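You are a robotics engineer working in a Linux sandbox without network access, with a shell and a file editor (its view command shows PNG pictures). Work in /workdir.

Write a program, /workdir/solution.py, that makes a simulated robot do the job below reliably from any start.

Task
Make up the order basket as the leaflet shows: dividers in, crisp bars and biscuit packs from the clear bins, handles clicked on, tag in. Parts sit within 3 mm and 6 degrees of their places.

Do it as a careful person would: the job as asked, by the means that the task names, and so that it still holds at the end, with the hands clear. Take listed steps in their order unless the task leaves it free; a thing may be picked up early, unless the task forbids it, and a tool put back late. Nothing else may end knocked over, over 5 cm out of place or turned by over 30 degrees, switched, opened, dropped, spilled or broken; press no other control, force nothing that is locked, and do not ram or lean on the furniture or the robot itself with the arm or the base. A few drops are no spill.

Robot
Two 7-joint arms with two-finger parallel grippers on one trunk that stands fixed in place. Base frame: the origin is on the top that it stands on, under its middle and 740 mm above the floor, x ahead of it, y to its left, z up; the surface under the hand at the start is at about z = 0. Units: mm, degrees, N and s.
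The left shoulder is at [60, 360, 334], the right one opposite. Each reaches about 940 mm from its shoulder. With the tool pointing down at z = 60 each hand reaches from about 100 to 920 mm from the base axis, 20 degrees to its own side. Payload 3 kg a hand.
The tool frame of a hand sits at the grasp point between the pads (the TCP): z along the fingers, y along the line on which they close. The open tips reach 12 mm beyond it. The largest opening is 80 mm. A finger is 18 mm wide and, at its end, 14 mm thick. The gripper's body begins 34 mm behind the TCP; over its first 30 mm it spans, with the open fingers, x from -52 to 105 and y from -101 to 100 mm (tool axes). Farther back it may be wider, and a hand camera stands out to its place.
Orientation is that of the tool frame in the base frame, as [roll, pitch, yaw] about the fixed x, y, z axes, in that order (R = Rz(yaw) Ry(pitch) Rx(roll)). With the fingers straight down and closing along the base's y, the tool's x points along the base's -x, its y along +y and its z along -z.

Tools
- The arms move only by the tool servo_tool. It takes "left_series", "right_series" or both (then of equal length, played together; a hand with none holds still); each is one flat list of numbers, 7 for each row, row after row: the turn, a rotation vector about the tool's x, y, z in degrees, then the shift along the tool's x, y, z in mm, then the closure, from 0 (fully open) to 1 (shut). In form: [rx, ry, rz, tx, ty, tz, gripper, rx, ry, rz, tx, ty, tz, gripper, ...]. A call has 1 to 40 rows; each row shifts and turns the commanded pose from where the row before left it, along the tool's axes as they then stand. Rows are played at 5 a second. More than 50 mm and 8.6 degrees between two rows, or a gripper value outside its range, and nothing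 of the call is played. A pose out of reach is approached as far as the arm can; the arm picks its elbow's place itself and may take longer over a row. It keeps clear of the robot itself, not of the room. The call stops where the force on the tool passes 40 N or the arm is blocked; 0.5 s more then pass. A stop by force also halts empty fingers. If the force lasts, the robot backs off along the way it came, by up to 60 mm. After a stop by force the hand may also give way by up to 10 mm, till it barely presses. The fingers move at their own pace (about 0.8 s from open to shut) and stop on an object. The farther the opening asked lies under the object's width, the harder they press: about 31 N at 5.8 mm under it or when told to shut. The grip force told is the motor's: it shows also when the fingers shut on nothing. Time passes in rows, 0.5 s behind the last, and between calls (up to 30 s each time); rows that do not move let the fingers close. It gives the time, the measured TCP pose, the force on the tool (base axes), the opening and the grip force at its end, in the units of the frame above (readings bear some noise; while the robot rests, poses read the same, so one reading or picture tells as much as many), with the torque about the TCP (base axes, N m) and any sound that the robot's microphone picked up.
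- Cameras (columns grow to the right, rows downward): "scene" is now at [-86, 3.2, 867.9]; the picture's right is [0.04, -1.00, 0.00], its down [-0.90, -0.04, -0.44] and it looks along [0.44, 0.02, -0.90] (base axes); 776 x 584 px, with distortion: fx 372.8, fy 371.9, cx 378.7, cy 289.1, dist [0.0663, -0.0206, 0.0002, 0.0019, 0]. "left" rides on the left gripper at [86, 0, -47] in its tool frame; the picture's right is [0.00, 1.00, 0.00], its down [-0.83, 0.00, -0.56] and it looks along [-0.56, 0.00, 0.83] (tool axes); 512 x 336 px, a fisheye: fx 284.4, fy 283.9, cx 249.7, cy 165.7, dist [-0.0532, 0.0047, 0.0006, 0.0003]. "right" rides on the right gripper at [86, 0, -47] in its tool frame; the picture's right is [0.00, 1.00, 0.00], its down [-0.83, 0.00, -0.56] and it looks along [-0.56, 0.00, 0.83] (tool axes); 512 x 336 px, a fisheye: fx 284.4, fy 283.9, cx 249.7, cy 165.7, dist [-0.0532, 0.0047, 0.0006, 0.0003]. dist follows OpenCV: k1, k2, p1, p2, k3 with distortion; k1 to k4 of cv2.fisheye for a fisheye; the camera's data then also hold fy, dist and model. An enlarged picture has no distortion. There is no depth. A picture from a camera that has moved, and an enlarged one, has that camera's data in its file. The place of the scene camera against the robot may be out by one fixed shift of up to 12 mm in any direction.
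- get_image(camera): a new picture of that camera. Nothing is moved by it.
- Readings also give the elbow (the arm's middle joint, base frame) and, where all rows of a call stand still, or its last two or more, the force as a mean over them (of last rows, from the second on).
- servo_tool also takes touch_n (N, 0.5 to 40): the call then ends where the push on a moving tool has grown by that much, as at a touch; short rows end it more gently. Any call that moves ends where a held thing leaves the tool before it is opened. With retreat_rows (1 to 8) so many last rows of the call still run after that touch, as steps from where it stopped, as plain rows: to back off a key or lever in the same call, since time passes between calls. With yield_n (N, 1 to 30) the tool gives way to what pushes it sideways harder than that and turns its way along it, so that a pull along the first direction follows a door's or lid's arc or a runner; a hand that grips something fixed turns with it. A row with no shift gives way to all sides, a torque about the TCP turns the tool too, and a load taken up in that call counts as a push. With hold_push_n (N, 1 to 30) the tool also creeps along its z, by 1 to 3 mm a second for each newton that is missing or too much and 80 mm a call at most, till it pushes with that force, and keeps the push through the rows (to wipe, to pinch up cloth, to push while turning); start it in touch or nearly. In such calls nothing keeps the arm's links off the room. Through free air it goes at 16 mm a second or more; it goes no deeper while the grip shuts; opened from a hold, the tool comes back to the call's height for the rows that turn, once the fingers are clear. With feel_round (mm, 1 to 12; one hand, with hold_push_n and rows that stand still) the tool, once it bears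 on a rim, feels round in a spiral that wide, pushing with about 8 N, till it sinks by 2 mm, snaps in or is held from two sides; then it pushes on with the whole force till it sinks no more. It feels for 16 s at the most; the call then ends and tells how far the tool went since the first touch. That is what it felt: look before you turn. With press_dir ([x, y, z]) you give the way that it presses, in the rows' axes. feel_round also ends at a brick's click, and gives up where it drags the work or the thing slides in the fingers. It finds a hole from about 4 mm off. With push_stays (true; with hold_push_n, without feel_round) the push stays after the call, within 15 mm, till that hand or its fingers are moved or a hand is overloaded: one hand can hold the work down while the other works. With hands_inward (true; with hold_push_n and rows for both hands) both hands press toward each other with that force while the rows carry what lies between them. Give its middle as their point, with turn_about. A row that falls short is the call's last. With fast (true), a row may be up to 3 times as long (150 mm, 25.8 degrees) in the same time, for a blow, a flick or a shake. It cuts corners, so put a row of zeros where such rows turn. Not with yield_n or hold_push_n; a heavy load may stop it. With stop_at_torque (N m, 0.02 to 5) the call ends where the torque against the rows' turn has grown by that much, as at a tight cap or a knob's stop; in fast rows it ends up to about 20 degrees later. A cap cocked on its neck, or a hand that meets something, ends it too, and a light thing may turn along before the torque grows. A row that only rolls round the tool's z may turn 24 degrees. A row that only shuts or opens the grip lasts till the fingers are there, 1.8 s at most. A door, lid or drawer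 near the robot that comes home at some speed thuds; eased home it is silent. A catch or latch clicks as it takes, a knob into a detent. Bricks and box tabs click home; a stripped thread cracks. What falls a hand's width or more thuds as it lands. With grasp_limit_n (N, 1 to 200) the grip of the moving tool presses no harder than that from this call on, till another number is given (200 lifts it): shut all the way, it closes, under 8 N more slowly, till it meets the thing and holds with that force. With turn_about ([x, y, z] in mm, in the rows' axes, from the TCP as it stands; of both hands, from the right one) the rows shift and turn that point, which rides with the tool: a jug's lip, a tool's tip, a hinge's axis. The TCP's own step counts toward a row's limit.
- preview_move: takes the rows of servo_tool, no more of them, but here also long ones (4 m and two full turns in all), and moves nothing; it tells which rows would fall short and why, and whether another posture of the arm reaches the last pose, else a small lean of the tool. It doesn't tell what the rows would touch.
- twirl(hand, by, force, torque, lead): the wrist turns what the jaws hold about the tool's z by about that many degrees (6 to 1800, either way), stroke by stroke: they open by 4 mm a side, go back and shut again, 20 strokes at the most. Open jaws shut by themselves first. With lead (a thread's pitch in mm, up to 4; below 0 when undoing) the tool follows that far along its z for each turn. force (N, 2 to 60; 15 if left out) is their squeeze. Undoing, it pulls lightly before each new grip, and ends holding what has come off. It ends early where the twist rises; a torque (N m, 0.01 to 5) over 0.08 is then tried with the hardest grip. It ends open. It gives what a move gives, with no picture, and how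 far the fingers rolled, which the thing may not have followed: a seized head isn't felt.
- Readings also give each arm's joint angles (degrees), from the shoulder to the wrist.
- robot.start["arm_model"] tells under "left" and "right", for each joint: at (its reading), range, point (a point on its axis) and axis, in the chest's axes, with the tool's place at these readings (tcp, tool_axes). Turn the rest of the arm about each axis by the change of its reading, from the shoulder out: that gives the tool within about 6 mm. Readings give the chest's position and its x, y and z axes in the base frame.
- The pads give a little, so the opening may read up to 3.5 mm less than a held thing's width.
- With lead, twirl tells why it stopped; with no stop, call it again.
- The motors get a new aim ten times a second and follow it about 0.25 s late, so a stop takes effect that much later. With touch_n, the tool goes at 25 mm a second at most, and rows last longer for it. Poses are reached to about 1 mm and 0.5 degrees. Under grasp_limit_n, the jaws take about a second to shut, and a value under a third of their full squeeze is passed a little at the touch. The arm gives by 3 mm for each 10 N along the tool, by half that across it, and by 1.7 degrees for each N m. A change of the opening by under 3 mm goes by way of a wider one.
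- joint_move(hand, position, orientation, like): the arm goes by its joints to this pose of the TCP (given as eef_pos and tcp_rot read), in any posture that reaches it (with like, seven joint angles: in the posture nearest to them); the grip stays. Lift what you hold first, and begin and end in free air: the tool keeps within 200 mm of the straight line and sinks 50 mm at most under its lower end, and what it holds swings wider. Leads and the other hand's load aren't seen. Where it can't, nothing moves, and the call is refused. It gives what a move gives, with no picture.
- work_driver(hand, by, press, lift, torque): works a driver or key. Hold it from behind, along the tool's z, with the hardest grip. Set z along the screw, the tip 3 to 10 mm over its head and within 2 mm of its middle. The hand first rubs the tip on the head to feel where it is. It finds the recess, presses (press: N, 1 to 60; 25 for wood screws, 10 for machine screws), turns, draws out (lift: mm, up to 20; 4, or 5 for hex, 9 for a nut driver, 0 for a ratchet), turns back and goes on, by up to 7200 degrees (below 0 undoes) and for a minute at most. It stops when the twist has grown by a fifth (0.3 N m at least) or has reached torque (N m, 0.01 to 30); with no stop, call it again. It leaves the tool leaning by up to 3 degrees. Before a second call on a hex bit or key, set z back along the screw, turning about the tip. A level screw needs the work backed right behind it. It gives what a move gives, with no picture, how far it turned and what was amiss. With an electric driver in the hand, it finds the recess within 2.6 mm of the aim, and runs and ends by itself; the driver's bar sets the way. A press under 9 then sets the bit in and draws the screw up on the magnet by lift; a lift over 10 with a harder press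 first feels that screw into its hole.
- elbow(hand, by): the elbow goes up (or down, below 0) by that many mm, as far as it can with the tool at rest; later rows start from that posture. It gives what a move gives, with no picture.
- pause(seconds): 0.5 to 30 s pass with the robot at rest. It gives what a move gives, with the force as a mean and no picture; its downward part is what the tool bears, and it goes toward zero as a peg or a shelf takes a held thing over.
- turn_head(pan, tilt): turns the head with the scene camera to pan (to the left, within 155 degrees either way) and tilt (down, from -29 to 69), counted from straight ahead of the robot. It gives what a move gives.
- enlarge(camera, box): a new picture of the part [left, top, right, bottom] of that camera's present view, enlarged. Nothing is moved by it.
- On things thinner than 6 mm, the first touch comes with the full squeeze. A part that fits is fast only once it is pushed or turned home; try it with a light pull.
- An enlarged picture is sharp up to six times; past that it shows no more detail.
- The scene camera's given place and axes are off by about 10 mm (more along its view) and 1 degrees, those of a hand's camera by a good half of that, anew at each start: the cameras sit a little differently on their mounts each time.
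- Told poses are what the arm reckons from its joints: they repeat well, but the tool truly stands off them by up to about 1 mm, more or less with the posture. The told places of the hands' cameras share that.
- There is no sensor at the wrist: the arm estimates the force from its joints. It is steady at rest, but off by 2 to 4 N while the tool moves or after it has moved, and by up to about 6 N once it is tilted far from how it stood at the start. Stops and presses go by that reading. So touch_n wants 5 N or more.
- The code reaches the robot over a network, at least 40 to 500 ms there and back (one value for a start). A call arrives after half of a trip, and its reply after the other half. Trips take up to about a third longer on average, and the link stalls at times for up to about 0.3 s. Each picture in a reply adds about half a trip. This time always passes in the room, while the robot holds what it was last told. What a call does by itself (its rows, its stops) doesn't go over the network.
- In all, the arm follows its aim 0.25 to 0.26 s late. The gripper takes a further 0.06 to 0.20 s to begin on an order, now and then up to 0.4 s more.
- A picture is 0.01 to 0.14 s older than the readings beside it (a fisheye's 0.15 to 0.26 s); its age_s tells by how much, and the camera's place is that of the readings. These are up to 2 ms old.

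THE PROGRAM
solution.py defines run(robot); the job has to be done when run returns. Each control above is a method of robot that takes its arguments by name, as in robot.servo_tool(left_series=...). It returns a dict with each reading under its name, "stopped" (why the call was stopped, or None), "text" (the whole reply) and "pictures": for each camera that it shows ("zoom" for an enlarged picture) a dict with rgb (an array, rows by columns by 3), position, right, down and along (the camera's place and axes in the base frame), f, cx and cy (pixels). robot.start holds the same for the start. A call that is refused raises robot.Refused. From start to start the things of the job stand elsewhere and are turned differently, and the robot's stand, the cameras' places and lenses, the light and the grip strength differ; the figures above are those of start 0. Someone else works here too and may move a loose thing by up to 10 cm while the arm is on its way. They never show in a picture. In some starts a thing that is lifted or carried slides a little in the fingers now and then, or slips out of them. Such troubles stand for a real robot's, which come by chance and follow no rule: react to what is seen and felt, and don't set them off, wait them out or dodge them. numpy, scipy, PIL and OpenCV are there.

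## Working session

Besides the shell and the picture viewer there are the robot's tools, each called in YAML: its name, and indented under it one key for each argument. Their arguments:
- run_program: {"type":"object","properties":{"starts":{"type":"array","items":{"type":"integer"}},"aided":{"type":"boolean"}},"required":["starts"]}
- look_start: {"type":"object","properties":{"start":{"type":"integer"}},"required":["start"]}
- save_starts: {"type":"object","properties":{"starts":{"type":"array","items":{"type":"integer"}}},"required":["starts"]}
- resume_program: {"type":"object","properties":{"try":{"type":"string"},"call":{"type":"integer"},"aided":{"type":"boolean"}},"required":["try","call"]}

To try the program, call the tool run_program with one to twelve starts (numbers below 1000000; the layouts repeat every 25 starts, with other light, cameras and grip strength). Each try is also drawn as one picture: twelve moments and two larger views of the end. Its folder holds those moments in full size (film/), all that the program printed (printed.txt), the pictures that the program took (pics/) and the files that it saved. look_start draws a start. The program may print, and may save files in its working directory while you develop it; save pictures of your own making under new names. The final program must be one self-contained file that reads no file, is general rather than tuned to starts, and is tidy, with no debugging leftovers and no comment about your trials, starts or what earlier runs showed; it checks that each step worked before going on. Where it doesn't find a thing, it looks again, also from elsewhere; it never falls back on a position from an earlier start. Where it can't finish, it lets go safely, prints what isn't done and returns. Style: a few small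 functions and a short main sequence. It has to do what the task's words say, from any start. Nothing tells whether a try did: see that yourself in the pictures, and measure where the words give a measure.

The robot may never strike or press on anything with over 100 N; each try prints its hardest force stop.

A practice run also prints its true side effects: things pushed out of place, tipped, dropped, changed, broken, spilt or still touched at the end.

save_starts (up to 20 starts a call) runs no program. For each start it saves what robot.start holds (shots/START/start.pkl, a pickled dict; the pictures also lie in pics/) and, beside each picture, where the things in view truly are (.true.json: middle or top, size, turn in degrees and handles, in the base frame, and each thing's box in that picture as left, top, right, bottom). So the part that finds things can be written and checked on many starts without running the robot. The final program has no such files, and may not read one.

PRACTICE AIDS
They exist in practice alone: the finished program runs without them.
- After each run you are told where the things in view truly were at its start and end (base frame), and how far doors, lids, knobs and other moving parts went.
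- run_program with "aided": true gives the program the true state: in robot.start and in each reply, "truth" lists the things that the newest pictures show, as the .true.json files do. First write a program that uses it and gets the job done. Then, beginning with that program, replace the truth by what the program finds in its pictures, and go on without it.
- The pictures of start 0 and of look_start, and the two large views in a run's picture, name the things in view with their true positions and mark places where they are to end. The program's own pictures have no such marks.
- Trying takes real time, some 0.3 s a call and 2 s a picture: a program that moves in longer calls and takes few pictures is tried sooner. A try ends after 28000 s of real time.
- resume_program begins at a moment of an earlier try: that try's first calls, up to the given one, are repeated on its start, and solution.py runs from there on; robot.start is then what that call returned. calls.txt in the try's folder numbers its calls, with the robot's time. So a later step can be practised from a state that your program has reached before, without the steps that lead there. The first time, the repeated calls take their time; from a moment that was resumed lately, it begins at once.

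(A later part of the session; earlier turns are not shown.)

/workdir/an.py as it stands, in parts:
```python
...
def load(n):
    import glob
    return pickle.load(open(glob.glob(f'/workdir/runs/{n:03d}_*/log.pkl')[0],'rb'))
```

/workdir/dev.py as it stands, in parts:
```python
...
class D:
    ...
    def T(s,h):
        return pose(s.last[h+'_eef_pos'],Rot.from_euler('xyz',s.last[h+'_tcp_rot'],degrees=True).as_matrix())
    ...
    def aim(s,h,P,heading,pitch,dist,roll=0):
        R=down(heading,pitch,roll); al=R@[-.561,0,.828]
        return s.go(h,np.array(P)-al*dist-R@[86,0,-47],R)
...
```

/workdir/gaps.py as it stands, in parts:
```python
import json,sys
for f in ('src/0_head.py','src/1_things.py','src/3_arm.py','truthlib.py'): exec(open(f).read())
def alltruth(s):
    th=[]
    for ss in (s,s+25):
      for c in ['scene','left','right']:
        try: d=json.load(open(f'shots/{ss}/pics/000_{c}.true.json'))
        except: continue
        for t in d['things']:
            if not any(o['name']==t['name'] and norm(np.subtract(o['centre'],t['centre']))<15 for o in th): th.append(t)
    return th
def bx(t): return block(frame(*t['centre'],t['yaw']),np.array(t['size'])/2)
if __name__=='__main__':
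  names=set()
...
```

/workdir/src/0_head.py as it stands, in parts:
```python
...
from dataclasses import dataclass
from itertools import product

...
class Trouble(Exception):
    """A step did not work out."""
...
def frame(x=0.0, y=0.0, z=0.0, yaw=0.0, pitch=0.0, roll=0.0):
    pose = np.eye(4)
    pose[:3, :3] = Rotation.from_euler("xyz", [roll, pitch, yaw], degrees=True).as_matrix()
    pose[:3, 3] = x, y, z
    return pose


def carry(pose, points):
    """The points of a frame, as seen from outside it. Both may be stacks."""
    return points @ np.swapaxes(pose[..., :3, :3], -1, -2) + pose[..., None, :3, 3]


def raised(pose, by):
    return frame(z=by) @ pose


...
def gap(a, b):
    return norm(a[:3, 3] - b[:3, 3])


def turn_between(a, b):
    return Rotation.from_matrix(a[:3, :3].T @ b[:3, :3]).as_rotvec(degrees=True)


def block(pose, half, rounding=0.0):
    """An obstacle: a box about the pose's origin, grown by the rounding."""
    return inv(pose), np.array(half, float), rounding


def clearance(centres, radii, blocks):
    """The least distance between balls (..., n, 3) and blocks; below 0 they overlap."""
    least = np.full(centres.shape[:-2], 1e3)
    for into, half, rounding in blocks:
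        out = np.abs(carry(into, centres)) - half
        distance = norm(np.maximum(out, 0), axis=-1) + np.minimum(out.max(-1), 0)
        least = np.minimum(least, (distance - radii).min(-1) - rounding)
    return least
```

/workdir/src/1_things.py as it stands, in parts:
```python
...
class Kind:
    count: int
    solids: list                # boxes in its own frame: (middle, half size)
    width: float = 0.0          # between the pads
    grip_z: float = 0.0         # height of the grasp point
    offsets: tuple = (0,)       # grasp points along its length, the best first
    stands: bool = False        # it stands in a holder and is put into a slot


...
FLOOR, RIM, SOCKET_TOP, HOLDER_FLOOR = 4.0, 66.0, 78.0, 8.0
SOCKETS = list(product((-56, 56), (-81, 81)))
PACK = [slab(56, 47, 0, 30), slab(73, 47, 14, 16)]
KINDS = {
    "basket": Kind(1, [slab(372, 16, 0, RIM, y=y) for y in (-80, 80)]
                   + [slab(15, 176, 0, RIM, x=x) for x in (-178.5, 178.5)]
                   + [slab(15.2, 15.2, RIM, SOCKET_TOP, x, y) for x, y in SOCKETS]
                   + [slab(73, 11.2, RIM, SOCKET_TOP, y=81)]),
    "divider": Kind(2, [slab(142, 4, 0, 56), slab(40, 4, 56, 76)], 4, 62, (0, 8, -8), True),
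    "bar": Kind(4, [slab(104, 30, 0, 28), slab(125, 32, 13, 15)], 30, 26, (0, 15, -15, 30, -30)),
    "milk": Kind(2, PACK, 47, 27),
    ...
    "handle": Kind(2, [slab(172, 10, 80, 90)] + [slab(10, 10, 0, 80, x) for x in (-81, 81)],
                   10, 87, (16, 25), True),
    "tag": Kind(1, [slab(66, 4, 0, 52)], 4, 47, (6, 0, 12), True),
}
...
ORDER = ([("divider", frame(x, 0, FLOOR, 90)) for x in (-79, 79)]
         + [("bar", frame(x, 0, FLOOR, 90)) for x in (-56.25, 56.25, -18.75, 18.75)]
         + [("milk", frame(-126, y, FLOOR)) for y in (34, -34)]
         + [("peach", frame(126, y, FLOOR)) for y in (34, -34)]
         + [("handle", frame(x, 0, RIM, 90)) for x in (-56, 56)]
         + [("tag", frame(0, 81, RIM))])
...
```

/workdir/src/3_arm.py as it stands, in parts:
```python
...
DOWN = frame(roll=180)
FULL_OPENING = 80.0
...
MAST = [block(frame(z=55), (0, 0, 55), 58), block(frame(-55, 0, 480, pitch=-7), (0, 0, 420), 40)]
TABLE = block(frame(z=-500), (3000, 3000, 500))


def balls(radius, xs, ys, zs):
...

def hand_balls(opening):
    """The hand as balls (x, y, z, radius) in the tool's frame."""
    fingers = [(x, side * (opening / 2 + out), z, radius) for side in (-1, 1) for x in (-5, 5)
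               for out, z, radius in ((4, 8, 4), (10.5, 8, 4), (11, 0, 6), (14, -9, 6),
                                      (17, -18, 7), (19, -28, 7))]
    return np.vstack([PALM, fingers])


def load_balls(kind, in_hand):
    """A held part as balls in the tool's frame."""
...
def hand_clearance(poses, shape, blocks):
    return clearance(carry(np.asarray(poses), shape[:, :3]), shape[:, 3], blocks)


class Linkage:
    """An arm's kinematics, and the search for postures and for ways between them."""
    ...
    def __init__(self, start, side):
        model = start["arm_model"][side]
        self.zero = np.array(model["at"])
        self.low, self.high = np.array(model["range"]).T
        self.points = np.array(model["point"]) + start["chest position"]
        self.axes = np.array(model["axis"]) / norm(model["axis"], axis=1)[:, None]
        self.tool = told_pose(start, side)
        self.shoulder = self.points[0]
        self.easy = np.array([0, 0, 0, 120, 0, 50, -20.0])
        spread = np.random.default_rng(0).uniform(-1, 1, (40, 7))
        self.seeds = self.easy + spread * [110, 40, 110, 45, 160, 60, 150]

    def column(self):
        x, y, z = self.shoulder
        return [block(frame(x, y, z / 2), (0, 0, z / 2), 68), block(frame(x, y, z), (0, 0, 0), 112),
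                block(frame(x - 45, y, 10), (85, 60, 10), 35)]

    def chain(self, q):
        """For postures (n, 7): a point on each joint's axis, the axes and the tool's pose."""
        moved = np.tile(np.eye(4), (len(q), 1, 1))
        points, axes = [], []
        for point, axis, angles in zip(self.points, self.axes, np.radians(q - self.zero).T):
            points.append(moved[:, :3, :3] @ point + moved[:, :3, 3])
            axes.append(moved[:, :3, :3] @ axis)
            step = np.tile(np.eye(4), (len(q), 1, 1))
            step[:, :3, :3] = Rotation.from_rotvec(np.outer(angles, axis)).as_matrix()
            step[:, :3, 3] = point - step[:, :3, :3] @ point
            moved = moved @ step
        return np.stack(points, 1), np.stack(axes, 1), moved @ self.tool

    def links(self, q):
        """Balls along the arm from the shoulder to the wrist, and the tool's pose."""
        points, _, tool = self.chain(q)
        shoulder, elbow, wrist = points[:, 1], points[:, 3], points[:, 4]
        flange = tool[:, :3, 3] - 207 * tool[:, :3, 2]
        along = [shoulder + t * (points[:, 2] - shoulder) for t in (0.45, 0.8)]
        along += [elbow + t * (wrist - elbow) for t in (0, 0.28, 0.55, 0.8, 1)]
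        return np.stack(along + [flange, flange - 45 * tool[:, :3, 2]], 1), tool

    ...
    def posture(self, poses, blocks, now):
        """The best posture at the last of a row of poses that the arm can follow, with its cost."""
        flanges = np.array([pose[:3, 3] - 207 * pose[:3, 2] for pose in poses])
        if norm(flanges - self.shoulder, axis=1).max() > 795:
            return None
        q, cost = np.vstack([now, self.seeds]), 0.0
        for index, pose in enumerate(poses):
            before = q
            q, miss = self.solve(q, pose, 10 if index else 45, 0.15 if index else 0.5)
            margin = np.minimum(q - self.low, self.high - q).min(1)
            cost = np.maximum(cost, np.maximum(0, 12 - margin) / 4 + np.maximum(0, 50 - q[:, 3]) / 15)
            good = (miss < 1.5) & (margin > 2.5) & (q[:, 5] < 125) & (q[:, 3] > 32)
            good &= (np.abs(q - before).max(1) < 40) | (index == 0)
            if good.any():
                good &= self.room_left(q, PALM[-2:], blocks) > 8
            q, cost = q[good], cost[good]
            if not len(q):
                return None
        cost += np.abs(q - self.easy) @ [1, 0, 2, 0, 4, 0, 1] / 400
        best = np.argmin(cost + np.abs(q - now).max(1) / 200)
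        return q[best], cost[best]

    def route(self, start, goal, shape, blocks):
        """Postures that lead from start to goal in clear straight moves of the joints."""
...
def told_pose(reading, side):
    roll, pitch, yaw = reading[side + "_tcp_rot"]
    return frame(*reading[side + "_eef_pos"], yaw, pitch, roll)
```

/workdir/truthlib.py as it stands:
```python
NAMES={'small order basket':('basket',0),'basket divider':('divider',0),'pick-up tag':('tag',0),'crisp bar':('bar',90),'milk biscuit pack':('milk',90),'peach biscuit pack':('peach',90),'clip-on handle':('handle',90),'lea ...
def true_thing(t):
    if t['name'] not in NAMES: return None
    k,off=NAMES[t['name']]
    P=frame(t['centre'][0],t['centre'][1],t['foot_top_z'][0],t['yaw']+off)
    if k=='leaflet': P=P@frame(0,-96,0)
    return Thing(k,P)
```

View /workdir/v/lay.png

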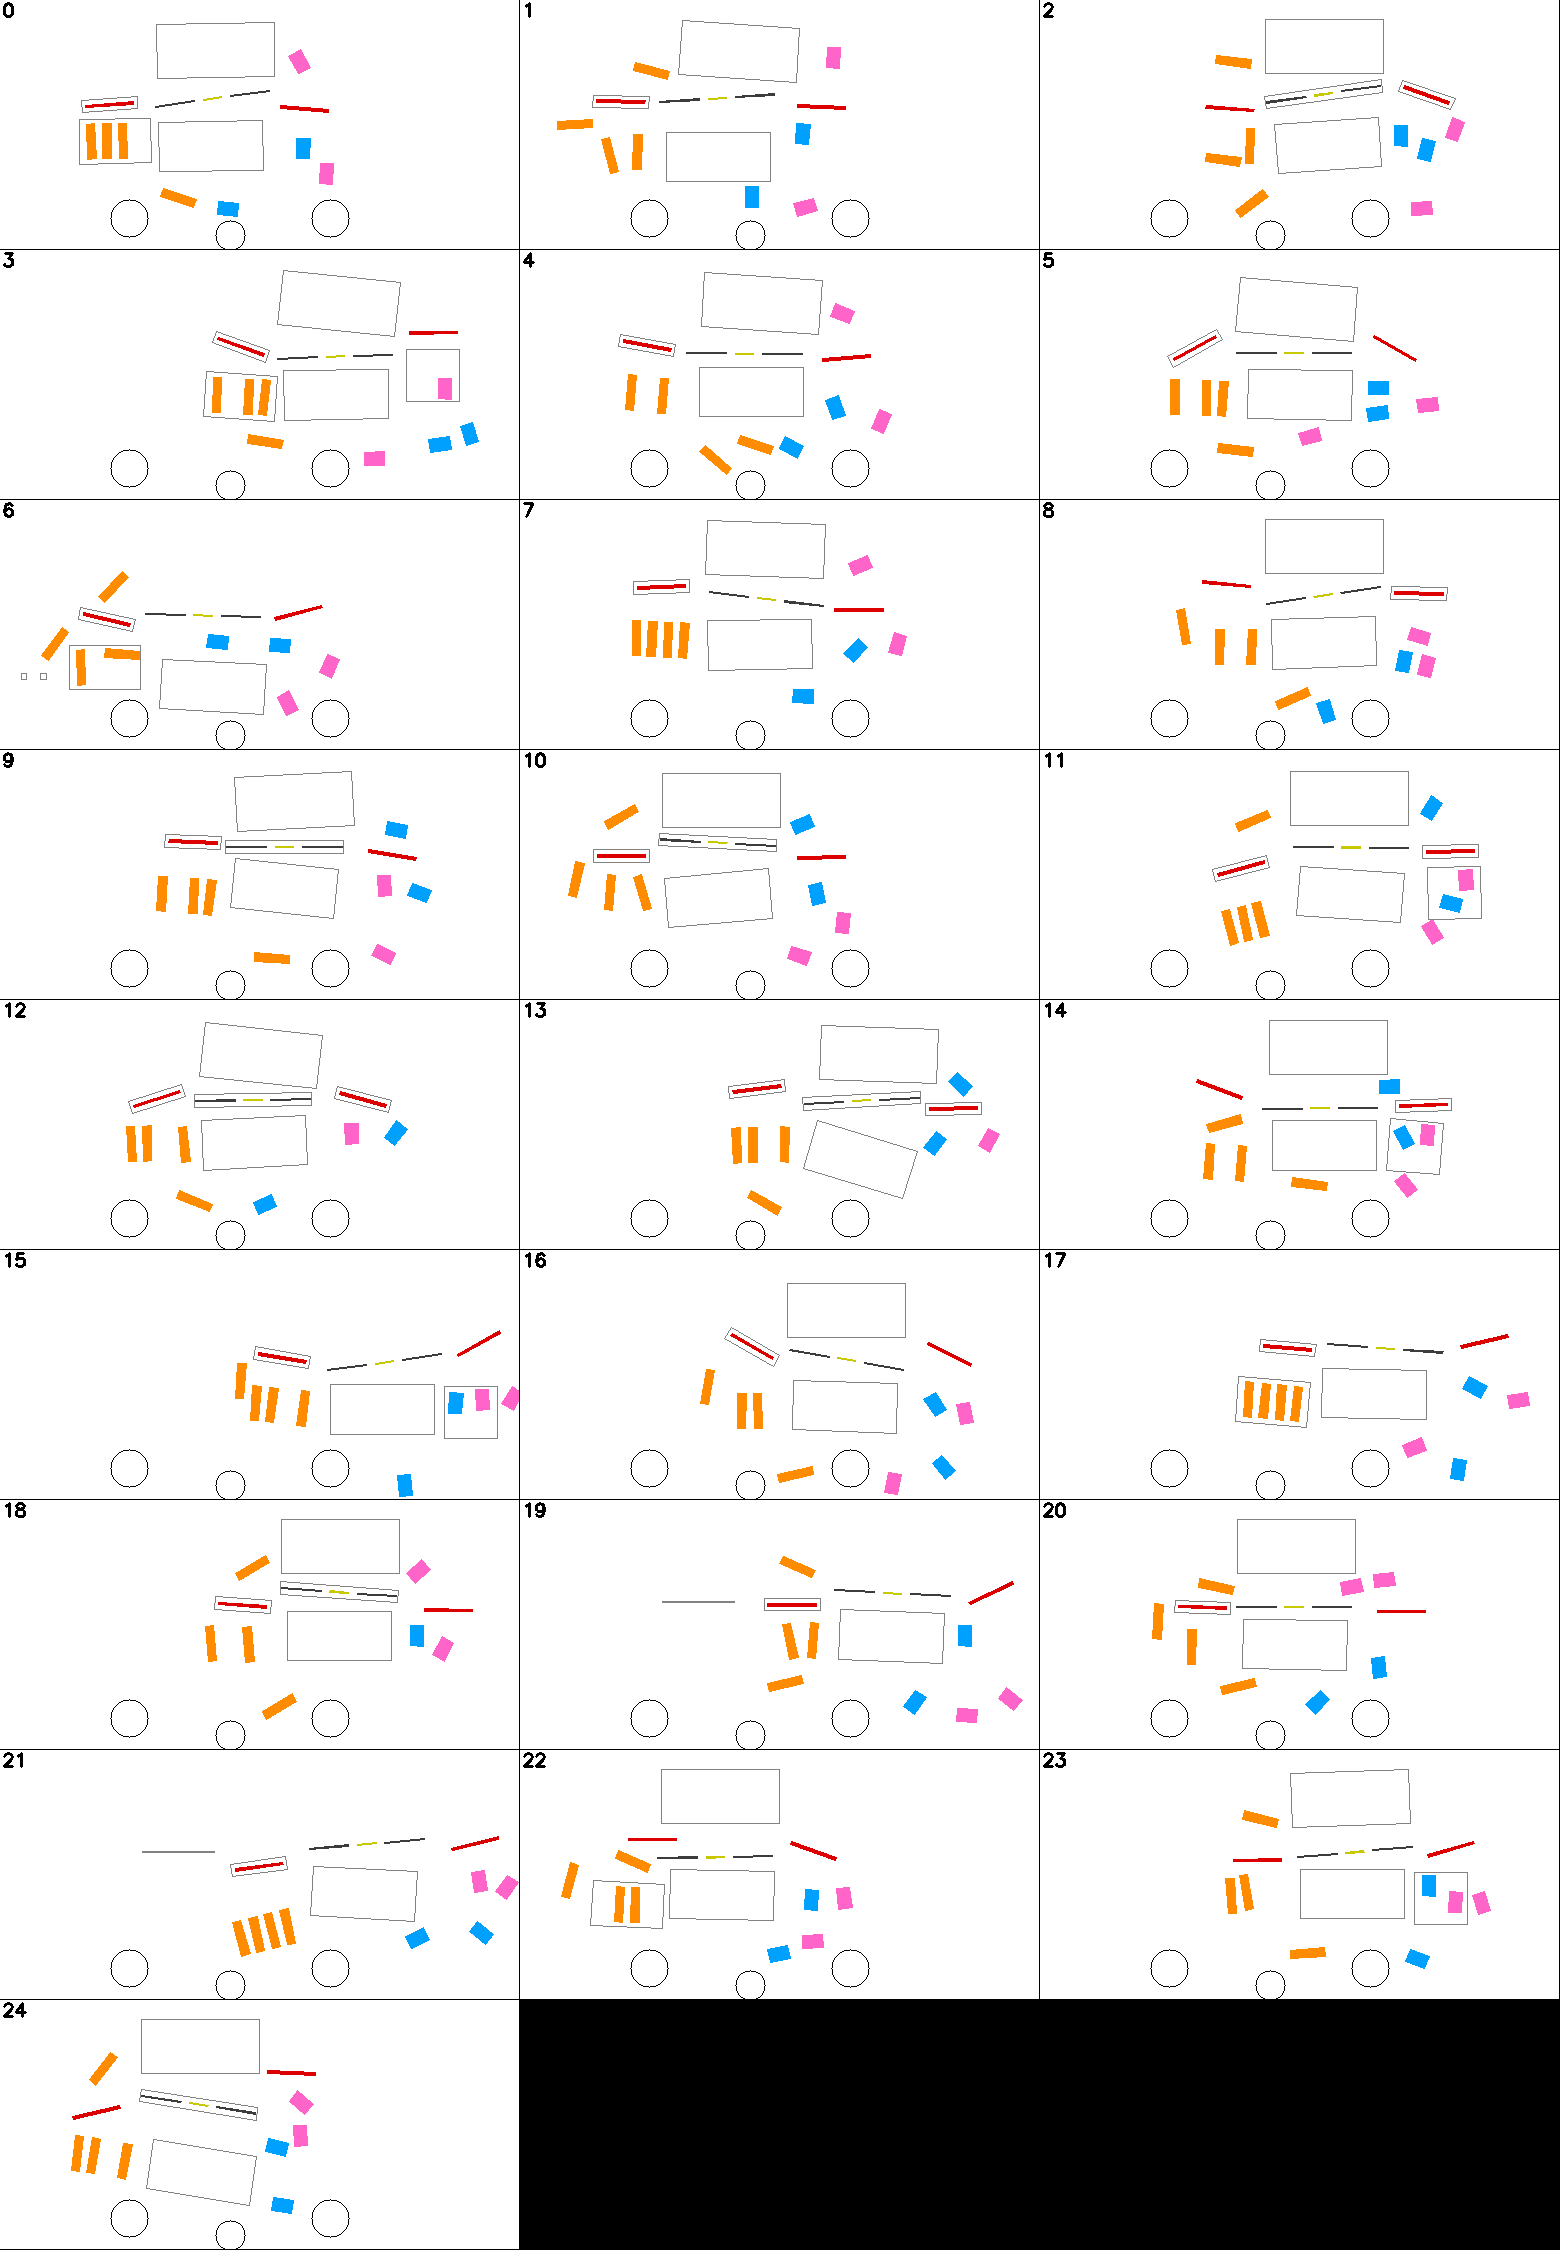

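```bash
cd /workdir; python3 - <<'E'
import pickle,numpy as np
st=pickle.load(open('shots/0/start.pkl','rb'))
print(st.keys()); print(st['arm_model']['left']); print(st['text'][:1500])
for f in ('src/0_head.py','src/1_things.py','src/3_arm.py'): exec(open(f).read())
L=Linkage(st,'left')
for q in ([110,-30,0,135,0,75,-20],[110,-20,0,125,0,75,-20],[0,0,0,120,0,60,0]):
    print(L.chain(np.array([q],float))[2][0].round(2))
E
cat runs/010_start0/printed.txt | head -30
```

```text
dict_keys(['stopped', 'text', 'clock', 'left_eef_pos', 'left_tcp_rot', 'left_wrist_force', 'left_ft_torque', 'left_opening', 'left_finger_force', 'left_joint angles', 'left_elbow', 'right_eef_pos', 'right_tcp_rot', 'right_wrist_force', 'right_ft_torque', 'right_opening', 'right_finger_force', 'right_joint angles', 'right_elbow', 'chest position', 'chest axes', 'head pan, tilt', 'pictures', 'arm_model'])
{'at': [-4.97, -36.61, 2.9, 163.71, 2.14, 52.91, -3.89], 'range': [[-164.0, 164.0], [-99.0, 99.0], [-164.0, 164.0], [6.0, 174.0], [-164.0, 164.0], [-33.0, 179.0], [-209.0, 119.0]], 'point': [[60.0, 360.0, 0.0], [60.0, 360.0, 0.0], [-127.7, 343.7, 253.7], [-61.5, 345.2, 302.8], [293.8, 366.6, 136.9], [293.8, 366.6, 136.9], [381.6, 372.7, 29.8]], 'axis': [[0.0, 0.0, -1.0], [-0.0866, 0.9962, 0.0], [0.5941, 0.0516, -0.8027], [-0.046, 0.9985, 0.0302], [-0.7955, -0.0549, 0.6034], [-0.0685, 0.9977, 0.0004], [0.0004, -0.0004, 1.0]], 'slides': [False, False, False, False, False, False, False], 'tcp': [381.6, 372.7, -70.2], 'tool_axes': [[-1.0, -0.0007, 0.0004], [-0.0007, 1.0, 0.0004], [-0.0004, 0.0004, -1.0]]}
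clock: 0.0
left_eef_pos: [381.5, 372.7, 263.8]
left_tcp_rot: [180.0, 0.0, -180.0]
left_wrist_force: [0.0, 0.0, 0.0]
left_ft_torque: [0.0, 0.0, 0.0]
left_opening: 80.0
left_finger_force: 0.0
left_joint angles: [-5.0, -36.6, 2.9, 163.7, 2.1, 52.9, -3.9]
left_elbow: [-60.9, 344.9, 636.9]
right_eef_pos: [605.0, -80.6, 308.7]
right_tcp_rot: [180.0, 0.0, -180.0]
right_wrist_force: [0.0, 0.0, 0.0]
right_ft_torque: [0.0, 0.0, 0.0]
right_opening: 80.0
right_finger_force: 0.0
right_joint angles: [22.9, 12.2, 4.6, 106.2, -1.1, 61.6, 27.8]
right_elbow: [193.2, -297.1, 626.0]
chest position: [0.1, 0.0, 334.0]
chest axes: [[1.0, 0.0, 0.0], [0.0, 1.0, 0.0], [0.0, 0.0, 1.0]]
head pan, tilt: [2.5, 63.8]
[[  0.64   0.77  -0.   -74.52]
 [  0.77  -0.64  -0.    -9.81]
 [ -0.    -0.    -1.   422.22]
 [  0.     0.     0.     1.  ]]
[[  0.64   0.77  -0.   -93.68]
 [  0.77  -0.64  -0.   -62.44]
 [ -0.    -0.    -1.   432.47]
 [  0.     0.     0.     1.  ]]
[[ -1.     0.     0.   604.27]
 [  0.     1.    -0.   359.91]
 [ -0.    -0.    -1.   322.47]
 [  0.     0.     0.     1.  ]]
jm left [450 330 330] [449.9, 329.8, 330.2] [179.9, -0.1, -180.0] [-2.8, -27.6, 6.8, 146.5, 3.5, 61.0, 1.5] None 1.3
jm right [ 450 -150  300] [449.7, -149.7, 299.8] [-179.8, 0.0, 0.1] [27.7, -15.9, 0.6, 141.0, 0.4, 54.7, -152.1] None 6.3
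go right [ 330 -100  200] err [-0.6 -0.2 -0.2] [-0.2 -0.   0.1] q [33.9, -11.3, 4.0, 151.7, 22.1, 52.8, -137.8] F [1.1, -1.0, -1.1] op 80.0 None 8.0
go right [300  50 200] err [ 0.7 -0.5 -0.3] [ 0.   0.1 -0.1] q [41.8, 5.0, 12.8, 132.3, 18.4, 56.1, -137.3] F [-0.3, -0.2, -2.8] op 80.0 None 10.3
go right [300 130 300] err [ 0.3 -0.8 -0.5] [ 0.   0.2 -0.3] q [47.8, -0.3, 18.3, 125.1, -11.3, 51.8, -106.9] F [-0.2, -0.3, -1.0] op 80.0 None 12.6
jm right [480 -60 300] [479.4, -59.3, 300.4] [-179.9, 0.1, -89.8] [31.2, -3.5, 4.4, 127.6, 0.4, 55.7, -54.8] None 15.6
go right [480 -40 280] err [-0.5  0.4 -0.1] [ 0.2  0.1 -0.3] q [33.7, -3.7, -6.6, 139.6, 80.9, 48.0, -123.9] F [2.4, -1.7, -2.7] op 80.0 None 17.8
go left [480 300 250] err [ 0.1  0.3 -0.9] [ 0.   0.1 -0.3] q [12.8, -14.5, -4.8, 147.9, -1.6, 46.6, -81.0] F [-2.2, -0.3, -0.6] op 80.0 None 20.8
go left [480 300 250] err [ 0.2  0.3 -0.8] [ 0.  -0.1  0.1] q [2.1, -14.6, 6.1, 148.0, 2.1, 46.4, 6.7] F [-1.1, -1.0, 0.4] op 40.2 None 24.0
jm right [ 350 -450  300] [349.8, -450.1, 299.5] [179.9, 0.1, 179.8] [-19.6, -44.3, 2.2, 162.9, 2.0, 61.4, -18.7] None 27.4
jm left [430 600 330] [429.7, 600.8, 329.6] [-180.0, 0.1, 179.9] [-33.6, -18.1, 0.5, 138.6, 0.3, 59.5, -33.4] None 29.4
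go left [400 600 300] err [ 0.   0.6 -0.1] [-0.2  0.1  0.2] q [-38.9, -8.6, 1.6, 130.8, 4.8, 77.6, 11.0] F [-0.4, -0.2, 0.2] op 40.2 None 31.5
go left [400 450 230] err [ 0.2  0.2 -0.6] [ 0.2 -0.1  0.1] q [-37.2, -29.8, 28.6, 163.2, 5.7, 41.5, 74.3] F [-2.3, -0.4, 0.3] op 40.2 None 33.6
go left [400 450 230] err [ 0.1 -0.1 -0.4] [-0.2  0.2 -0.1] q [-25.7, -4.6, 14.2, 138.2, -5.5, 80.0, -9.5] F [-1.6, 0.1, -1.5] op 80.0 None 37.0
go left [400 440 130] err [-0.2 -0.1 -0.1] [-0.1  0.3  0.1] q [-24.6, 7.6, 13.9, 141.6, -8.2, 65.2, -4.5] F [-1.5, -0.6, -1.1] op 80.0 None 38.4
go left [430 440 130] err [0.  0.2 0.1] [-0.2  0.1  0. ] q [-23.9, -4.1, 12.2, 160.1, 2.6, 24.1, -44.2] F [-2.1, -0.7, -0.3] op 80.0 None 40.6
go right [ 360 -261  250] err [-0.4  0.4 -0.2] [-0.1 -0.1  0.1] q [-8.0, -13.9, 21.3, 143.9, 11.3, 82.8, 6.4] F [0.4, -1.6, -1.5] op 80.0 None 42.5
go right [ 355 -261  110] err [-0.3  0.8  0. ] [-0.  -0.  -0.1] q [-7.6, 5.4, 21.9, 149.5, 7.3, 58.7, 9.2] F [-0.5, -0.2, -0.9] op 80.0 None 43.9
go right [ 355 -261  250] err [0.4 0.5 0.2] [-0.  -0.2 -0. ] q [-7.0, -14.6, 20.4, 144.6, 11.4, 82.8, 6.5] F [-0.2, 1.1, -1.6] op 80.0 None 46.4
go right [ 500 -248  200] err [0.5 0.4 0.4] [ 0.1  0.1 -0.1] q [-8.0, -4.1, 22.5, 144.9, 2.7, 39.0, 12.4] F [0.0, -0.4, -1.2] op 80.0 None 48.2
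go right [ 600 -280  120] err [ 0.1 -0.1 -0.6] [-0.  -0.   0.3] q [-15.9, 19.1, 22.4, 134.5, -9.0, 18.9, -17.2] F [-1.4, -0.6, -1.7] op 80.0 None 49.8
```

```bash
cd /workdir; cat > src/4_move.py <<'E'


class Arm:
    """One arm: its latest readings, what it holds and its moves."""

    PARKED = np.array([-115, -30, 0, 135, 0, 75, -20.0])

    def __init__(self, robot, side):
        self.robot, self.side = robot, side
        self.linkage = Linkage(robot.start, side)
        self.aim = told_pose(robot.start, side)
        self.asked_opening = FULL_OPENING
        self.held, self.in_hand = None, None
        self.mount = None
        self.note(robot.start)

    def note(self, reply):
        """Takes over the readings of a reply, and tells whether the move went to its end."""
        self.pose = told_pose(reply, self.side)
        self.joints = np.array(reply[self.side + "_joint angles"])
        self.opening = reply[self.side + "_opening"]
        self.force = np.array(reply[self.side + "_wrist_force"])
        self.reply = reply
        arrived = not reply["stopped"] and gap(self.pose, self.aim) < 5
        if not arrived:
            self.aim = self.pose
        return arrived

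    def play(self, rows, **options):
        closure = 1 - self.asked_opening / FULL_OPENING
        series = [float(value) for row in rows for value in (*row, closure)]
        return self.note(self.robot.servo_tool(**{self.side + "_series": series}, **options))

    def move(self, *poses, speed=150, **options):
        """Goes in straight lines through the poses; False if it was stopped on the way."""
        rows = []
        for pose in poses:
            turn, shift = turn_between(self.aim, pose), pose[:3, 3] - self.aim[:3, 3]
            count = int(max(norm(shift) / speed * 5, norm(turn) / 6)) + 1
            for index in range(count):
                axes = self.aim[:3, :3] @ Rotation.from_rotvec(turn * index / count, degrees=True).as_matrix()
                rows.append([*turn / count, *shift @ axes / count])
            self.aim = pose
        return self.play(rows, **options)

    def go(self, *poses, **options):
        if not self.move(*poses, **options):
            raise Trouble("the arm was stopped: %s" % (self.reply["stopped"] or "out of reach"))

    def grip(self, opening, **options):
        self.asked_opening = min(opening, FULL_OPENING)
        self.play([np.zeros(6)], **options)

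    def shape(self):
        hand = hand_balls(self.opening)
        return np.vstack([hand, load_balls(self.held.kind, self.in_hand)]) if self.held else hand

    def blocks(self):
        centres, tool = self.linkage.links(self.joints[None])
        hand = block(tool[0] @ frame(25, 0, -80), (80, 100, 95))
        return self.linkage.column() + [hand] + [block(frame(*centre), (0, 0, 0), radius) for centre, radius
                                                 in zip(centres[0], Linkage.LINK_RADII)]

    def travel(self, posture, blocks, pose=None):
        """Goes by the joints to a posture, well above the things on the table."""
        stops = [self.joints] + self.linkage.route(self.joints, posture, self.shape(), blocks + [SKY_FLOOR])
        steps = np.vstack([np.linspace(a, b, int(np.abs(b - a)[:6].max() / 65) + 2)[1:]
                           for a, b in zip(stops, stops[1:])])
        poses = list(self.linkage.chain(steps)[2])
        poses[-1] = poses[-1] if pose is None else pose
        for step, self.aim in zip(steps, poses):
            angles = Rotation.from_matrix(self.aim[:3, :3]).as_euler("xyz", degrees=True)
            try:
                reply = self.robot.joint_move(hand=self.side, position=self.aim[:3, 3].tolist(),
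                                              orientation=angles.tolist(), like=step.tolist())
            except self.robot.Refused as refusal:
                self.aim = self.pose
                raise Trouble("the move was refused: %s" % refusal)
            if not self.note(reply):
                raise Trouble("the arm was stopped: %s" % reply["stopped"])

    def park(self, blocks):
        if np.abs(self.joints - self.PARKED).max() > 15:
            self.travel(self.PARKED, blocks)
E
cat > src/5_plan.py <<'E'


# ----------------------------------------------------------------------------------- planning

@dataclass
class Hold:
    """How a part sits in the fingers."""
    grip: np.ndarray            # the tool in the part's frame, before it is pitched
    pitch: float
    width: float
    cost: float

    def tool(self, skew=0.0, roll=0.0):
        return self.grip @ frame(yaw=skew, roll=roll) @ frame(pitch=self.pitch)


@dataclass
class Way:
    """A way down to a pose and up again: poses from the lowest to the hover, and the posture there."""
    poses: list
    posture: np.ndarray
    opening: float
    cost: float


def holds(kind):
    """The ways to hold a part, the best first."""
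    spec = KINDS[kind]
    grips = [(frame(x, 0, spec.grip_z), spec.width, cost) for x, cost in spec.offsets]
    if kind in PACKS:
        grips.append((frame(0, 0, spec.grip_z - 3, yaw=90), 73, 6))
    found = [Hold(grip @ DOWN, pitch, width, cost + abs(pitch) / 15 + (pitch < 0))
             for grip, width, cost in grips for pitch in (0, 15, 30, 45, -15, -30)]
    return sorted(found, key=lambda hold: hold.cost)


def climb(pose, rise, shape):
    """Poses from this one straight up by the rise, then back along the tool to the travelling height."""
    clear = raised(pose, rise)
    missing = TRAVEL_HEIGHT - (carry(clear, shape[:, :3])[:, 2] - shape[:, 3]).min()
    return [pose, clear, clear @ frame(z=max(missing, 20) / clear[2, 2])]


def way_down(arm, poses, opening, shape, blocks, margin):
    """The way along these poses, if the arm can follow them and the hand stays clear."""
    line = [poses[0]] + [a + (b - a) * t for a, b in zip(poses, poses[1:]) for t in (0.25, 0.5, 0.75, 1)]
    room = hand_clearance(line, shape, blocks + arm.linkage.column()).min()
    found = room > margin and arm.linkage.posture(line[::2], blocks, arm.joints)
    if found:
        return Way(poses, found[0], opening, found[1] + max(0, 7 - room) / 3)


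def cheapest(options, limit):
    """The cheapest way among (cost, maker) options, which are tried only while they can win."""
    best = None
    for cost, make in sorted(options, key=lambda option: option[0]):
        if cost >= limit:
            break
        way = make()
        if way and cost + way.cost < limit:
            best, limit = way, cost + way.cost
            best.cost = limit
    return best


def way_to_pick(arm, thing, hold, blocks, flips, limit):
    spec = KINDS[thing.kind]
    loose = not spec.stands and hold.width == spec.width

    def make(flip, skew, roll):
        across = np.radians(abs(skew))
        opening = min(FULL_OPENING, hold.width / np.cos(across) + 18 * np.tan(across) + 12 + abs(roll) / 3)
        pose = thing.pose @ frame(yaw=flip) @ hold.tool(skew, roll)
        shape = hand_balls(opening)
        return way_down(arm, climb(pose, 35, shape), opening, shape, blocks, 2.5)

    return cheapest([(abs(skew) / 10 + abs(roll) / 8, partial(make, flip, skew, roll)) for flip, skew, roll
                     in product(flips, (0, 15, -15, 30, -30) if loose else (0,),
                                (0,) if spec.stands else (0, 10, -10, 20, -20))], limit)


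def release_pose(pose, shape, blocks):
    """The lowest pose, straight above this one, at which the opened hand is clear."""
    poses = np.array([raised(pose, by) for by in np.arange(0, 80.0)])
    blocked = np.flatnonzero(hand_clearance(poses, shape, blocks) < 2.5)
    return poses[min(blocked[-1] + 1, 79) if len(blocked) else 0]


def way_to_put(arm, kind, hold, place, blocks, flips, limit):
    opening = min(FULL_OPENING, hold.width + 8)
    shape = hand_balls(opening)

    def make(pose, drop):
        load = np.vstack([shape, load_balls(kind, inv(hold.tool()))])
        rise = max(15, SOCKET_TOP + 15 - place[2, 3] - drop)
        return way_down(arm, climb(pose, rise, load), opening, shape, blocks, 1.5)

    options = []
    for flip in flips:
        seated = place @ frame(yaw=flip) @ hold.tool()
        pose = seated if KINDS[kind].stands else release_pose(seated, shape, blocks)
        options.append((gap(pose, seated) / 12, partial(make, pose, gap(pose, seated))))
    return cheapest(options, limit)


@dataclass
class Plan:
    arm: Arm
    thing: Thing
    hold: Hold
    pick: Way
    put: Way
    cost: float


def plan_carry(arm, thing, place, blocks, limit=25.0):
    """The best way for this arm to bring the thing to the place, or None."""
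    best = None
    for hold in holds(thing.kind):
        for flips in ([(0,), (180,)] if thing.kind == "tag" else [(0, 180)]):
            put = hold.cost < limit and way_to_put(arm, thing.kind, hold, place, blocks, flips, limit - hold.cost)
            pick = put and way_to_pick(arm, thing, hold, blocks, flips, limit - hold.cost - put.cost)
            if pick:
                limit = hold.cost + put.cost + pick.cost
                best = Plan(arm, thing, hold, pick, put, limit)
    return best
E
python3 - <<'E'
import re
p='src/0_head.py'; s=open(p).read()
s=s.replace("from itertools import product","from functools import partial\nfrom itertools import product"); open(p,'w').write(s)
p='src/1_things.py'; s=open(p).read()
s=s.replace("offsets: tuple = (0,)       # grasp points along its length, the best first","offsets: tuple = ((0, 0),)  # grasp points along its length, each with its cost")
s=s.replace("4, 62, (0, 8, -8), True)","4, 62, ((0, 0), (8, 1), (-8, 1)), True)")
s=s.replace("30, 26, (0, 15, -15, 30, -30))","30, 26,\n                ((0, 0), (15, 0.4), (-15, 0.4), (33, 0.9), (-33, 0.9)))")
s=s.replace("10, 87, (16, 25), True)","10, 87, ((16, 0), (0, 2)), True)")
s=s.replace("4, 47, (6, 0, 12), True)","4, 47, ((6, 0), (0, 0.5), (12, 0.5)), True)")
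s=s.replace('PACK = [','PACKS = ("milk", "peach")\nPACK = [')
open(p,'w').write(s)
p='src/3_arm.py'; s=open(p).read()
s=s.replace("TABLE = block(frame(z=-500), (3000, 3000, 500))","TABLE = block(frame(z=-500), (3000, 3000, 500))\nTRAVEL_HEIGHT = 170.0\nSKY_FLOOR = block(frame(z=-390), (3000, 3000, 500))")
open(p,'w').write(s)
E
cat > plan_test.py <<'E'
import json,pickle,sys,time
for f in ('src/0_head.py','src/1_things.py','src/3_arm.py','src/4_move.py','src/5_plan.py','truthlib.py'): exec(open(f).read())
def alltruth(s):
    th=[]
    for ss in (s,s+25):
      for c in ['scene','left','right']:
        try: d=json.load(open(f'shots/{ss}/pics/000_{c}.true.json'))
        except: continue
        for t in d['things']:
            if not any(o['name']==t['name'] and norm(np.subtract(o['centre'],t['centre']))<15 for o in th): th.append(t)
    return th
class R: pass
if __name__=='__main__':
  for s in map(int,sys.argv[1:]):
    r=R(); r.start=pickle.load(open(f'shots/{s}/start.pkl','rb')); W=[x for x in map(true_thing,alltruth(s)) if x]
    arms=[Arm(r,h) for h in('left','right')]
    for a in arms: a.joints=Arm.PARKED
    basket=[t for t in W if t.kind=='basket'][0]; done=[]; print('==',s); T0=time.time()
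    for kind,place in ORDER:
        t0=time.time(); best=None
        for t in W:
            if t.kind!=kind or t in done: continue
            for a,o in (arms,arms[::-1]):
                blocks=[b for x in W if x is not t for b in x.blocks()]+MAST+[TABLE]+o.blocks()
                p=plan_carry(a,t,basket.pose@place,blocks,best.cost if best else 25)
                best=p or best
        if not best:
            left=[t for t in W if t.kind==kind and t not in done]
            print(kind,'NO PLAN',[t.pose[:2,3].tolist() for t in left],'%.1fs'%(time.time()-t0))
            if left: left[0].pose=basket.pose@place; done.append(left[0])
            continue
        p=best; seated=basket.pose@place@p.hold.tool(); rel=inv(p.thing.pose)@p.pick.poses[0]
        if p.cost>6 or len(sys.argv)==2: print(kind,p.thing.pose[:2,3],p.arm.side[0],'cost %.1f pick %.1f put %.1f'%(p.cost,p.pick.cost,p.put.cost),'hold',p.hold.grip[0,3],p.hold.pitch,p.hold.width,'op %.0f'%p.pick.opening,'drop %.0f'%(p.put.poses[0][2,3]-seated[2,3]),p.pick.posture.astype(int),p.put.posture.astype(int),'%.1fs'%(time.time()-t0))
        p.thing.pose=basket.pose@place; done.append(p.thing)
    print('total %.0fs'%(time.time()-T0))
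E
python3 plan_test.py 7
```

```text
== 7
divider [ 468. -193.] l cost 0.5 pick 0.2 put 0.3 hold 0.0 0 4 op 16 drop 0 [ 51  33   2  93  -1  53 -42] [ 47 -15   3 151   1  43  50] 1.7s
divider [502.  75.] l cost 0.8 pick 0.3 put 0.5 hold 0.0 0 4 op 16 drop 0 [  5  10  27 131  -7  39 -59] [ 32   7  28 126  -4  47  65] 0.9s
bar [340. 293.] r cost 8.2 pick 1.8 put 5.5 hold -33.0 0 30 op 42 drop 45 [64 40  0 82  0 57 65] [  3   1  48 140  -1  39  52] 87.2s
bar [342. 350.] r cost 7.6 pick 1.3 put 5.3 hold -33.0 0 30 op 42 drop 45 [66 52  0 60  0 67 68] [ 41 -12   1 155   0  36  40] 58.9s
bar [338. 236.] r cost 5.0 pick 1.7 put 3.3 hold 0.0 0 30 op 45 drop 19 [67 36 -1 85 -2 67 71] [  50   -6    2  149    0   37 -128] 43.3s
bar [345. 406.] r cost 5.0 pick 1.7 put 3.2 hold 0.0 0 30 op 45 drop 19 [  65   50    4   65    0   54 -112] [ 46 -11   2 154   0  36  47] 23.9s
milk [ 302. -378.] l cost 6.0 pick 0.3 put 5.7 hold 0.0 0 47 op 59 drop 50 [70 52  2 59 -2 67 27] [ 40 -12   1 155   0  37 -47] 10.8s
milk [ 139. -190.] l cost 9.2 pick 2.3 put 5.9 hold 0.0 15 47 op 62 drop 51 [  34    5   46  142  -32   19 -162] [ 22 -13  33 151  -1  52 -33] 7.8s
peach [ 604. -394.] r cost 6.6 pick 0.2 put 6.4 hold 0.0 0 47 op 59 drop 50 [ -3  11   0 127   0  40  63] [-18 -32  57 159  38  45 -85] 14.0s
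peach [ 324. -527.] r cost 7.9 pick 0.2 put 6.6 hold 0.0 15 47 op 59 drop 51 [-46 -13  17 155   0  51 -14] [-18 -59  74 158  47  69 -81] 10.1s
handle [529. 316.] l cost 0.5 pick 0.2 put 0.3 hold 16.0 0 10 op 22 drop 0 [  0   0   3 142   0  36 -84] [ 54 -16   0 148   0  47  55] 1.6s
handle [ 446. -389.] r cost 0.6 pick 0.2 put 0.4 hold 16.0 0 10 op 22 drop 0 [ -5 -11   0 157   0  34 -96] [  44  -22    0  153    0   48 -137] 1.9s
tag [485. -59.] l cost 0.7 pick 0.2 put 0.5 hold 6.0 0 4 op 16 drop 0 [ 44  18   0 117   0  44 -53] [  6   5  42 131  -5  44 -36] 1.5s
total 264s
```

```bash
cd /workdir; python3 - <<'E'
p='src/0_head.py'; s=open(p).read()
s=s[:s.index("def block(")]+'''def block(pose, half, rounding=0.0):
    """An obstacle: a box about the pose's origin, grown by the rounding."""
    return np.r_[inv(pose)[:3].ravel(), half, rounding]


def clearance(centres, radii, blocks):
    """The least distance, up to 50, between balls (..., n, 3) and blocks; below 0 they overlap."""
    def distances(points, blocks):
        into = blocks[:, :12].reshape(-1, 3, 4)
        out = np.abs(into[..., :3] @ points.T + into[..., 3:]) - blocks[:, 12:15, None]
        return norm(np.maximum(out, 0), axis=1) + np.minimum(out.max(1), 0) - blocks[:, 15:]

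    blocks, middles = np.array(blocks), centres.mean(-2, keepdims=True)
    span = (norm(centres - middles, axis=-1) + radii).max()
    near = blocks[distances(middles.reshape(-1, 3), blocks).min(1) < span + 50]
    least = distances(centres.reshape(-1, 3), near).min(0, initial=500).reshape(centres.shape[:-1])
    return np.minimum((least - radii).min(-1), 50)
'''
s=s.replace('''    pose = np.eye(4)
    pose[:3, :3] = Rotation.from_euler("xyz", [roll, pitch, yaw], degrees=True).as_matrix()
    pose[:3, 3] = x, y, z
    return pose
''','''    angles = np.radians([yaw, pitch, roll])
    (cy, cp, cr), (sy, sp, sr) = np.cos(angles).tolist(), np.sin(angles).tolist()
    return np.array([[cy * cp, cy * sp * sr - sy * cr, cy * sp * cr + sy * sr, x],
                     [sy * cp, sy * sp * sr + cy * cr, sy * sp * cr - cy * sr, y],
                     [-sp, cp * sr, cp * cr, z],
                     [0, 0, 0, 1]])
''')
s=s.replace("from functools import partial","from functools import lru_cache")
open(p,'w').write(s)
p='src/3_arm.py'; s=open(p).read()
a=s.index("        self.points = np.array(model"); b=s.index("        self.tool = told")
s=s[:a]+'''        self.points = np.array(model["point"]) + start["chest position"]
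        self.axes = np.array(model["axis"]) / norm(model["axis"], axis=1)[:, None]
        self.twists = np.zeros((7, 1, 4, 4))
        self.twists[:, 0, :3, :3] = np.cross(np.eye(3), self.axes[:, None])
        self.twists[:, 0, :3, 3] = np.cross(self.points, self.axes)
'''+s[b:]
a=s.index("        moved = np.tile(np.eye(4)"); b=s.index("    def links(self")
s=s[:a]+'''        angles = np.radians(q - self.zero).T[..., None, None]
        moved = np.eye(4) + np.sin(angles) * self.twists + (1 - np.cos(angles)) * (self.twists @ self.twists)
        for joint in range(1, 7):
            moved[joint] = moved[joint - 1] @ moved[joint]
        points = np.einsum("jnab,jb->nja", moved[..., :3, :3], self.points) + moved[..., :3, 3].swapaxes(0, 1)
        return points, np.einsum("jnab,jb->nja", moved[..., :3, :3], self.axes), moved[6] @ self.tool

'''+s[b:]
s=s.replace("(40, 7)","(30, 7)").replace("10 if index else 45","9 if index else 32")
s=s.replace("def hand_balls(","@lru_cache(None)\ndef hand_balls(")
s=s.replace("cost += np.abs(q - self.easy) @ [1, 0, 2, 0, 4, 0, 1] / 400","cost += np.abs(q - self.easy) @ [0.5, 0, 2, 0, 4, 0, 0.5] / 400")
open(p,'w').write(s)
E
cat > src/5_plan.py <<'E'


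# ----------------------------------------------------------------------------------- planning

@dataclass(eq=False)
class Hold:
    """How a part sits in the fingers."""
    grip: np.ndarray            # the tool in the part's frame, before it is pitched
    pitch: float
    width: float
    cost: float

    def tool(self, skew=0.0, roll=0.0):
        return self.grip @ frame(yaw=skew, roll=roll) @ frame(pitch=self.pitch)


@dataclass(eq=False)
class Way:
    """A way of the hand down and up again: its poses from the lowest one to the hover."""
    poses: list
    opening: float
    cost: float


@dataclass
class Plan:
    arm: Arm
    thing: Thing
    hold: Hold
    pick: Way
    put: Way
    cost: float


def holds(kind):
    spec = KINDS[kind]
    grips = [(frame(x, 0, spec.grip_z), spec.width, cost) for x, cost in spec.offsets]
    if kind in PACKS:
        grips.append((frame(0, 0, spec.grip_z - 3, yaw=90), 73, 6))
    return [Hold(grip @ DOWN, pitch, width, cost + abs(pitch) / 15 + (pitch < 0))
            for grip, width, cost in grips for pitch in (0, 15, 30, 45, -15, -30)]


def between(poses, count):
    """The first pose and as many more on each straight piece of a way that does not turn."""
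    return [poses[0]] + [a + (b - a) * t / count for a, b in zip(poses, poses[1:]) for t in range(1, count + 1)]


def way_up(pose, opening, rise, hanging, blocks):
    """The way straight up by the rise, then back along the tool till what hangs below can travel."""
    clear = raised(pose, rise)
    poses = [pose, clear, clear @ frame(z=max(TRAVEL_HEIGHT + hanging - clear[2, 3], 20) / clear[2, 2])]
    shape = hand_balls(opening)
    if hand_clearance(pose, shape, blocks) > 2:
        room = hand_clearance(between(poses, 4), shape, blocks).min()
        if room > 2:
            return Way(poses, opening, max(0, 7 - room) / 3)


def way_to_pick(thing, hold, flip, skew, roll, blocks):
    across = np.radians(abs(skew))
    opening = round(min(FULL_OPENING, hold.width / np.cos(across) + 18 * np.tan(across) + 12 + abs(roll) / 3))
    return way_up(thing.pose @ frame(yaw=flip) @ hold.tool(skew, roll), opening, 35, hold.grip[2, 3], blocks)


def way_to_put(kind, hold, place, blocks):
    """Plates and handles go all the way in; bars and packs as deep as there is room for the hand."""
    opening, seated, fall = min(FULL_OPENING, hold.width + 8), place @ hold.tool(), 0
    if not KINDS[kind].stands:
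        room = hand_clearance([raised(seated, by) for by in range(80)], hand_balls(opening), blocks)
        fall = np.flatnonzero(room < 2.5).max(initial=-1) + 1
    way = way_up(raised(seated, fall), opening, max(15, SOCKET_TOP + 15 - place[2, 3] - fall),
                 hold.grip[2, 3], blocks)
    if way:
        way.cost = fall / 12 + way.cost * KINDS[kind].stands
    return way


def plan_carry(arms, things, place, obstacles):
    """The best arm, thing, hold and ways to bring one of these like things to the place, or None.

    obstacles(thing) gives the blocks of everything else; arms maps each arm to the cost of using it.
    """
    kind, blocks = things[0].kind, {thing: np.array(obstacles(thing)) for thing in things}
    postures, picks, best = {}, {}, None

    def strain(arm, way, thing):
        if (arm, way) not in postures:
            postures[arm, way] = arm.linkage.posture(between(way.poses, 2), list(blocks[thing]), arm.joints)
        return postures[arm, way][1] if postures[arm, way] else np.inf

    options = []
    for hold, turn in product(holds(kind), (0, 180)):
        put = way_to_put(kind, hold, place @ frame(yaw=turn), blocks[things[0]])
        skews = (0, 15, -15, 30, -30) if not KINDS[kind].stands and hold.width < 70 else (0,)
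        rolls = (0,) if KINDS[kind].stands else (0, 10, -10, 20, -20)
        flips = (turn,) if kind == "tag" else (0, 180)
        options += [(hold.cost + put.cost + abs(skew) / 10 + abs(roll) / 8, put, (thing, hold, flip, skew, roll))
                    for thing, flip, skew, roll in product(things, flips, skews, rolls) if put]
    for cost, put, grasp in sorted(options, key=lambda option: option[0]):
        thing, hold = grasp[:2]
        if best and (cost > best.cost - 0.8 or len(postures) > 300):
            break
        if grasp not in picks:
            picks[grasp] = way_to_pick(*grasp, blocks[thing])
        for arm, total in arms.items() if picks[grasp] else ():
            total += cost + picks[grasp].cost
            for way in (put, picks[grasp]):
                total += strain(arm, way, thing) if total < (best.cost if best else np.inf) else 0
            if total < (best.cost if best else np.inf):
                best = Plan(arm, thing, hold, picks[grasp], put, total)
    return best
E
python3 - <<'E'
s=open('plan_test.py').read()
a=s.index("        t0=time.time(); best=None"); b=s.index("        if not best:")
s=s[:a]+'''        t0=time.time(); todo=[t for t in W if t.kind==kind and t not in done]
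        if not todo: continue
        best=plan_carry({a:0 for a in arms},todo,basket.pose@place,lambda t:[b for x in W if x is not t for b in x.blocks()]+MAST+[TABLE]+arms[0].linkage.column()+arms[1].linkage.column())
'''+s[b:]
s=s.replace("p.pick.posture.astype(int),p.put.posture.astype(int)","*[p.arm.linkage.posture(between(w.poses,2),[TABLE],Arm.PARKED)[0].astype(int) for w in(p.pick,p.put)]")
s=s.replace("p.cost>6","p.cost-p.put.cost>3.5")
open('plan_test.py','w').write(s)
E
python3 plan_test.py 7
```

```text
== 7
divider NO PLAN [[502.0, 75.0], [468.0, -193.0]] 1.5s
divider NO PLAN [[468.0, -193.0]] 1.6s
bar NO PLAN [[345.0, 406.0], [342.0, 350.0], [340.0, 293.0], [338.0, 236.0]] 6.8s
bar NO PLAN [[342.0, 350.0], [340.0, 293.0], [338.0, 236.0]] 4.9s
bar NO PLAN [[340.0, 293.0], [338.0, 236.0]] 5.2s
bar NO PLAN [[338.0, 236.0]] 5.4s
milk NO PLAN [[139.0, -190.0], [302.0, -378.0]] 2.1s
milk NO PLAN [[302.0, -378.0]] 2.2s
peach NO PLAN [[324.0, -527.0], [604.0, -394.0]] 1.6s
peach NO PLAN [[604.0, -394.0]] 2.1s
handle NO PLAN [[529.0, 316.0], [446.0, -389.0]] 0.8s
handle NO PLAN [[446.0, -389.0]] 0.7s
tag NO PLAN [[485.0, -59.0]] 0.2s
total 35s
```

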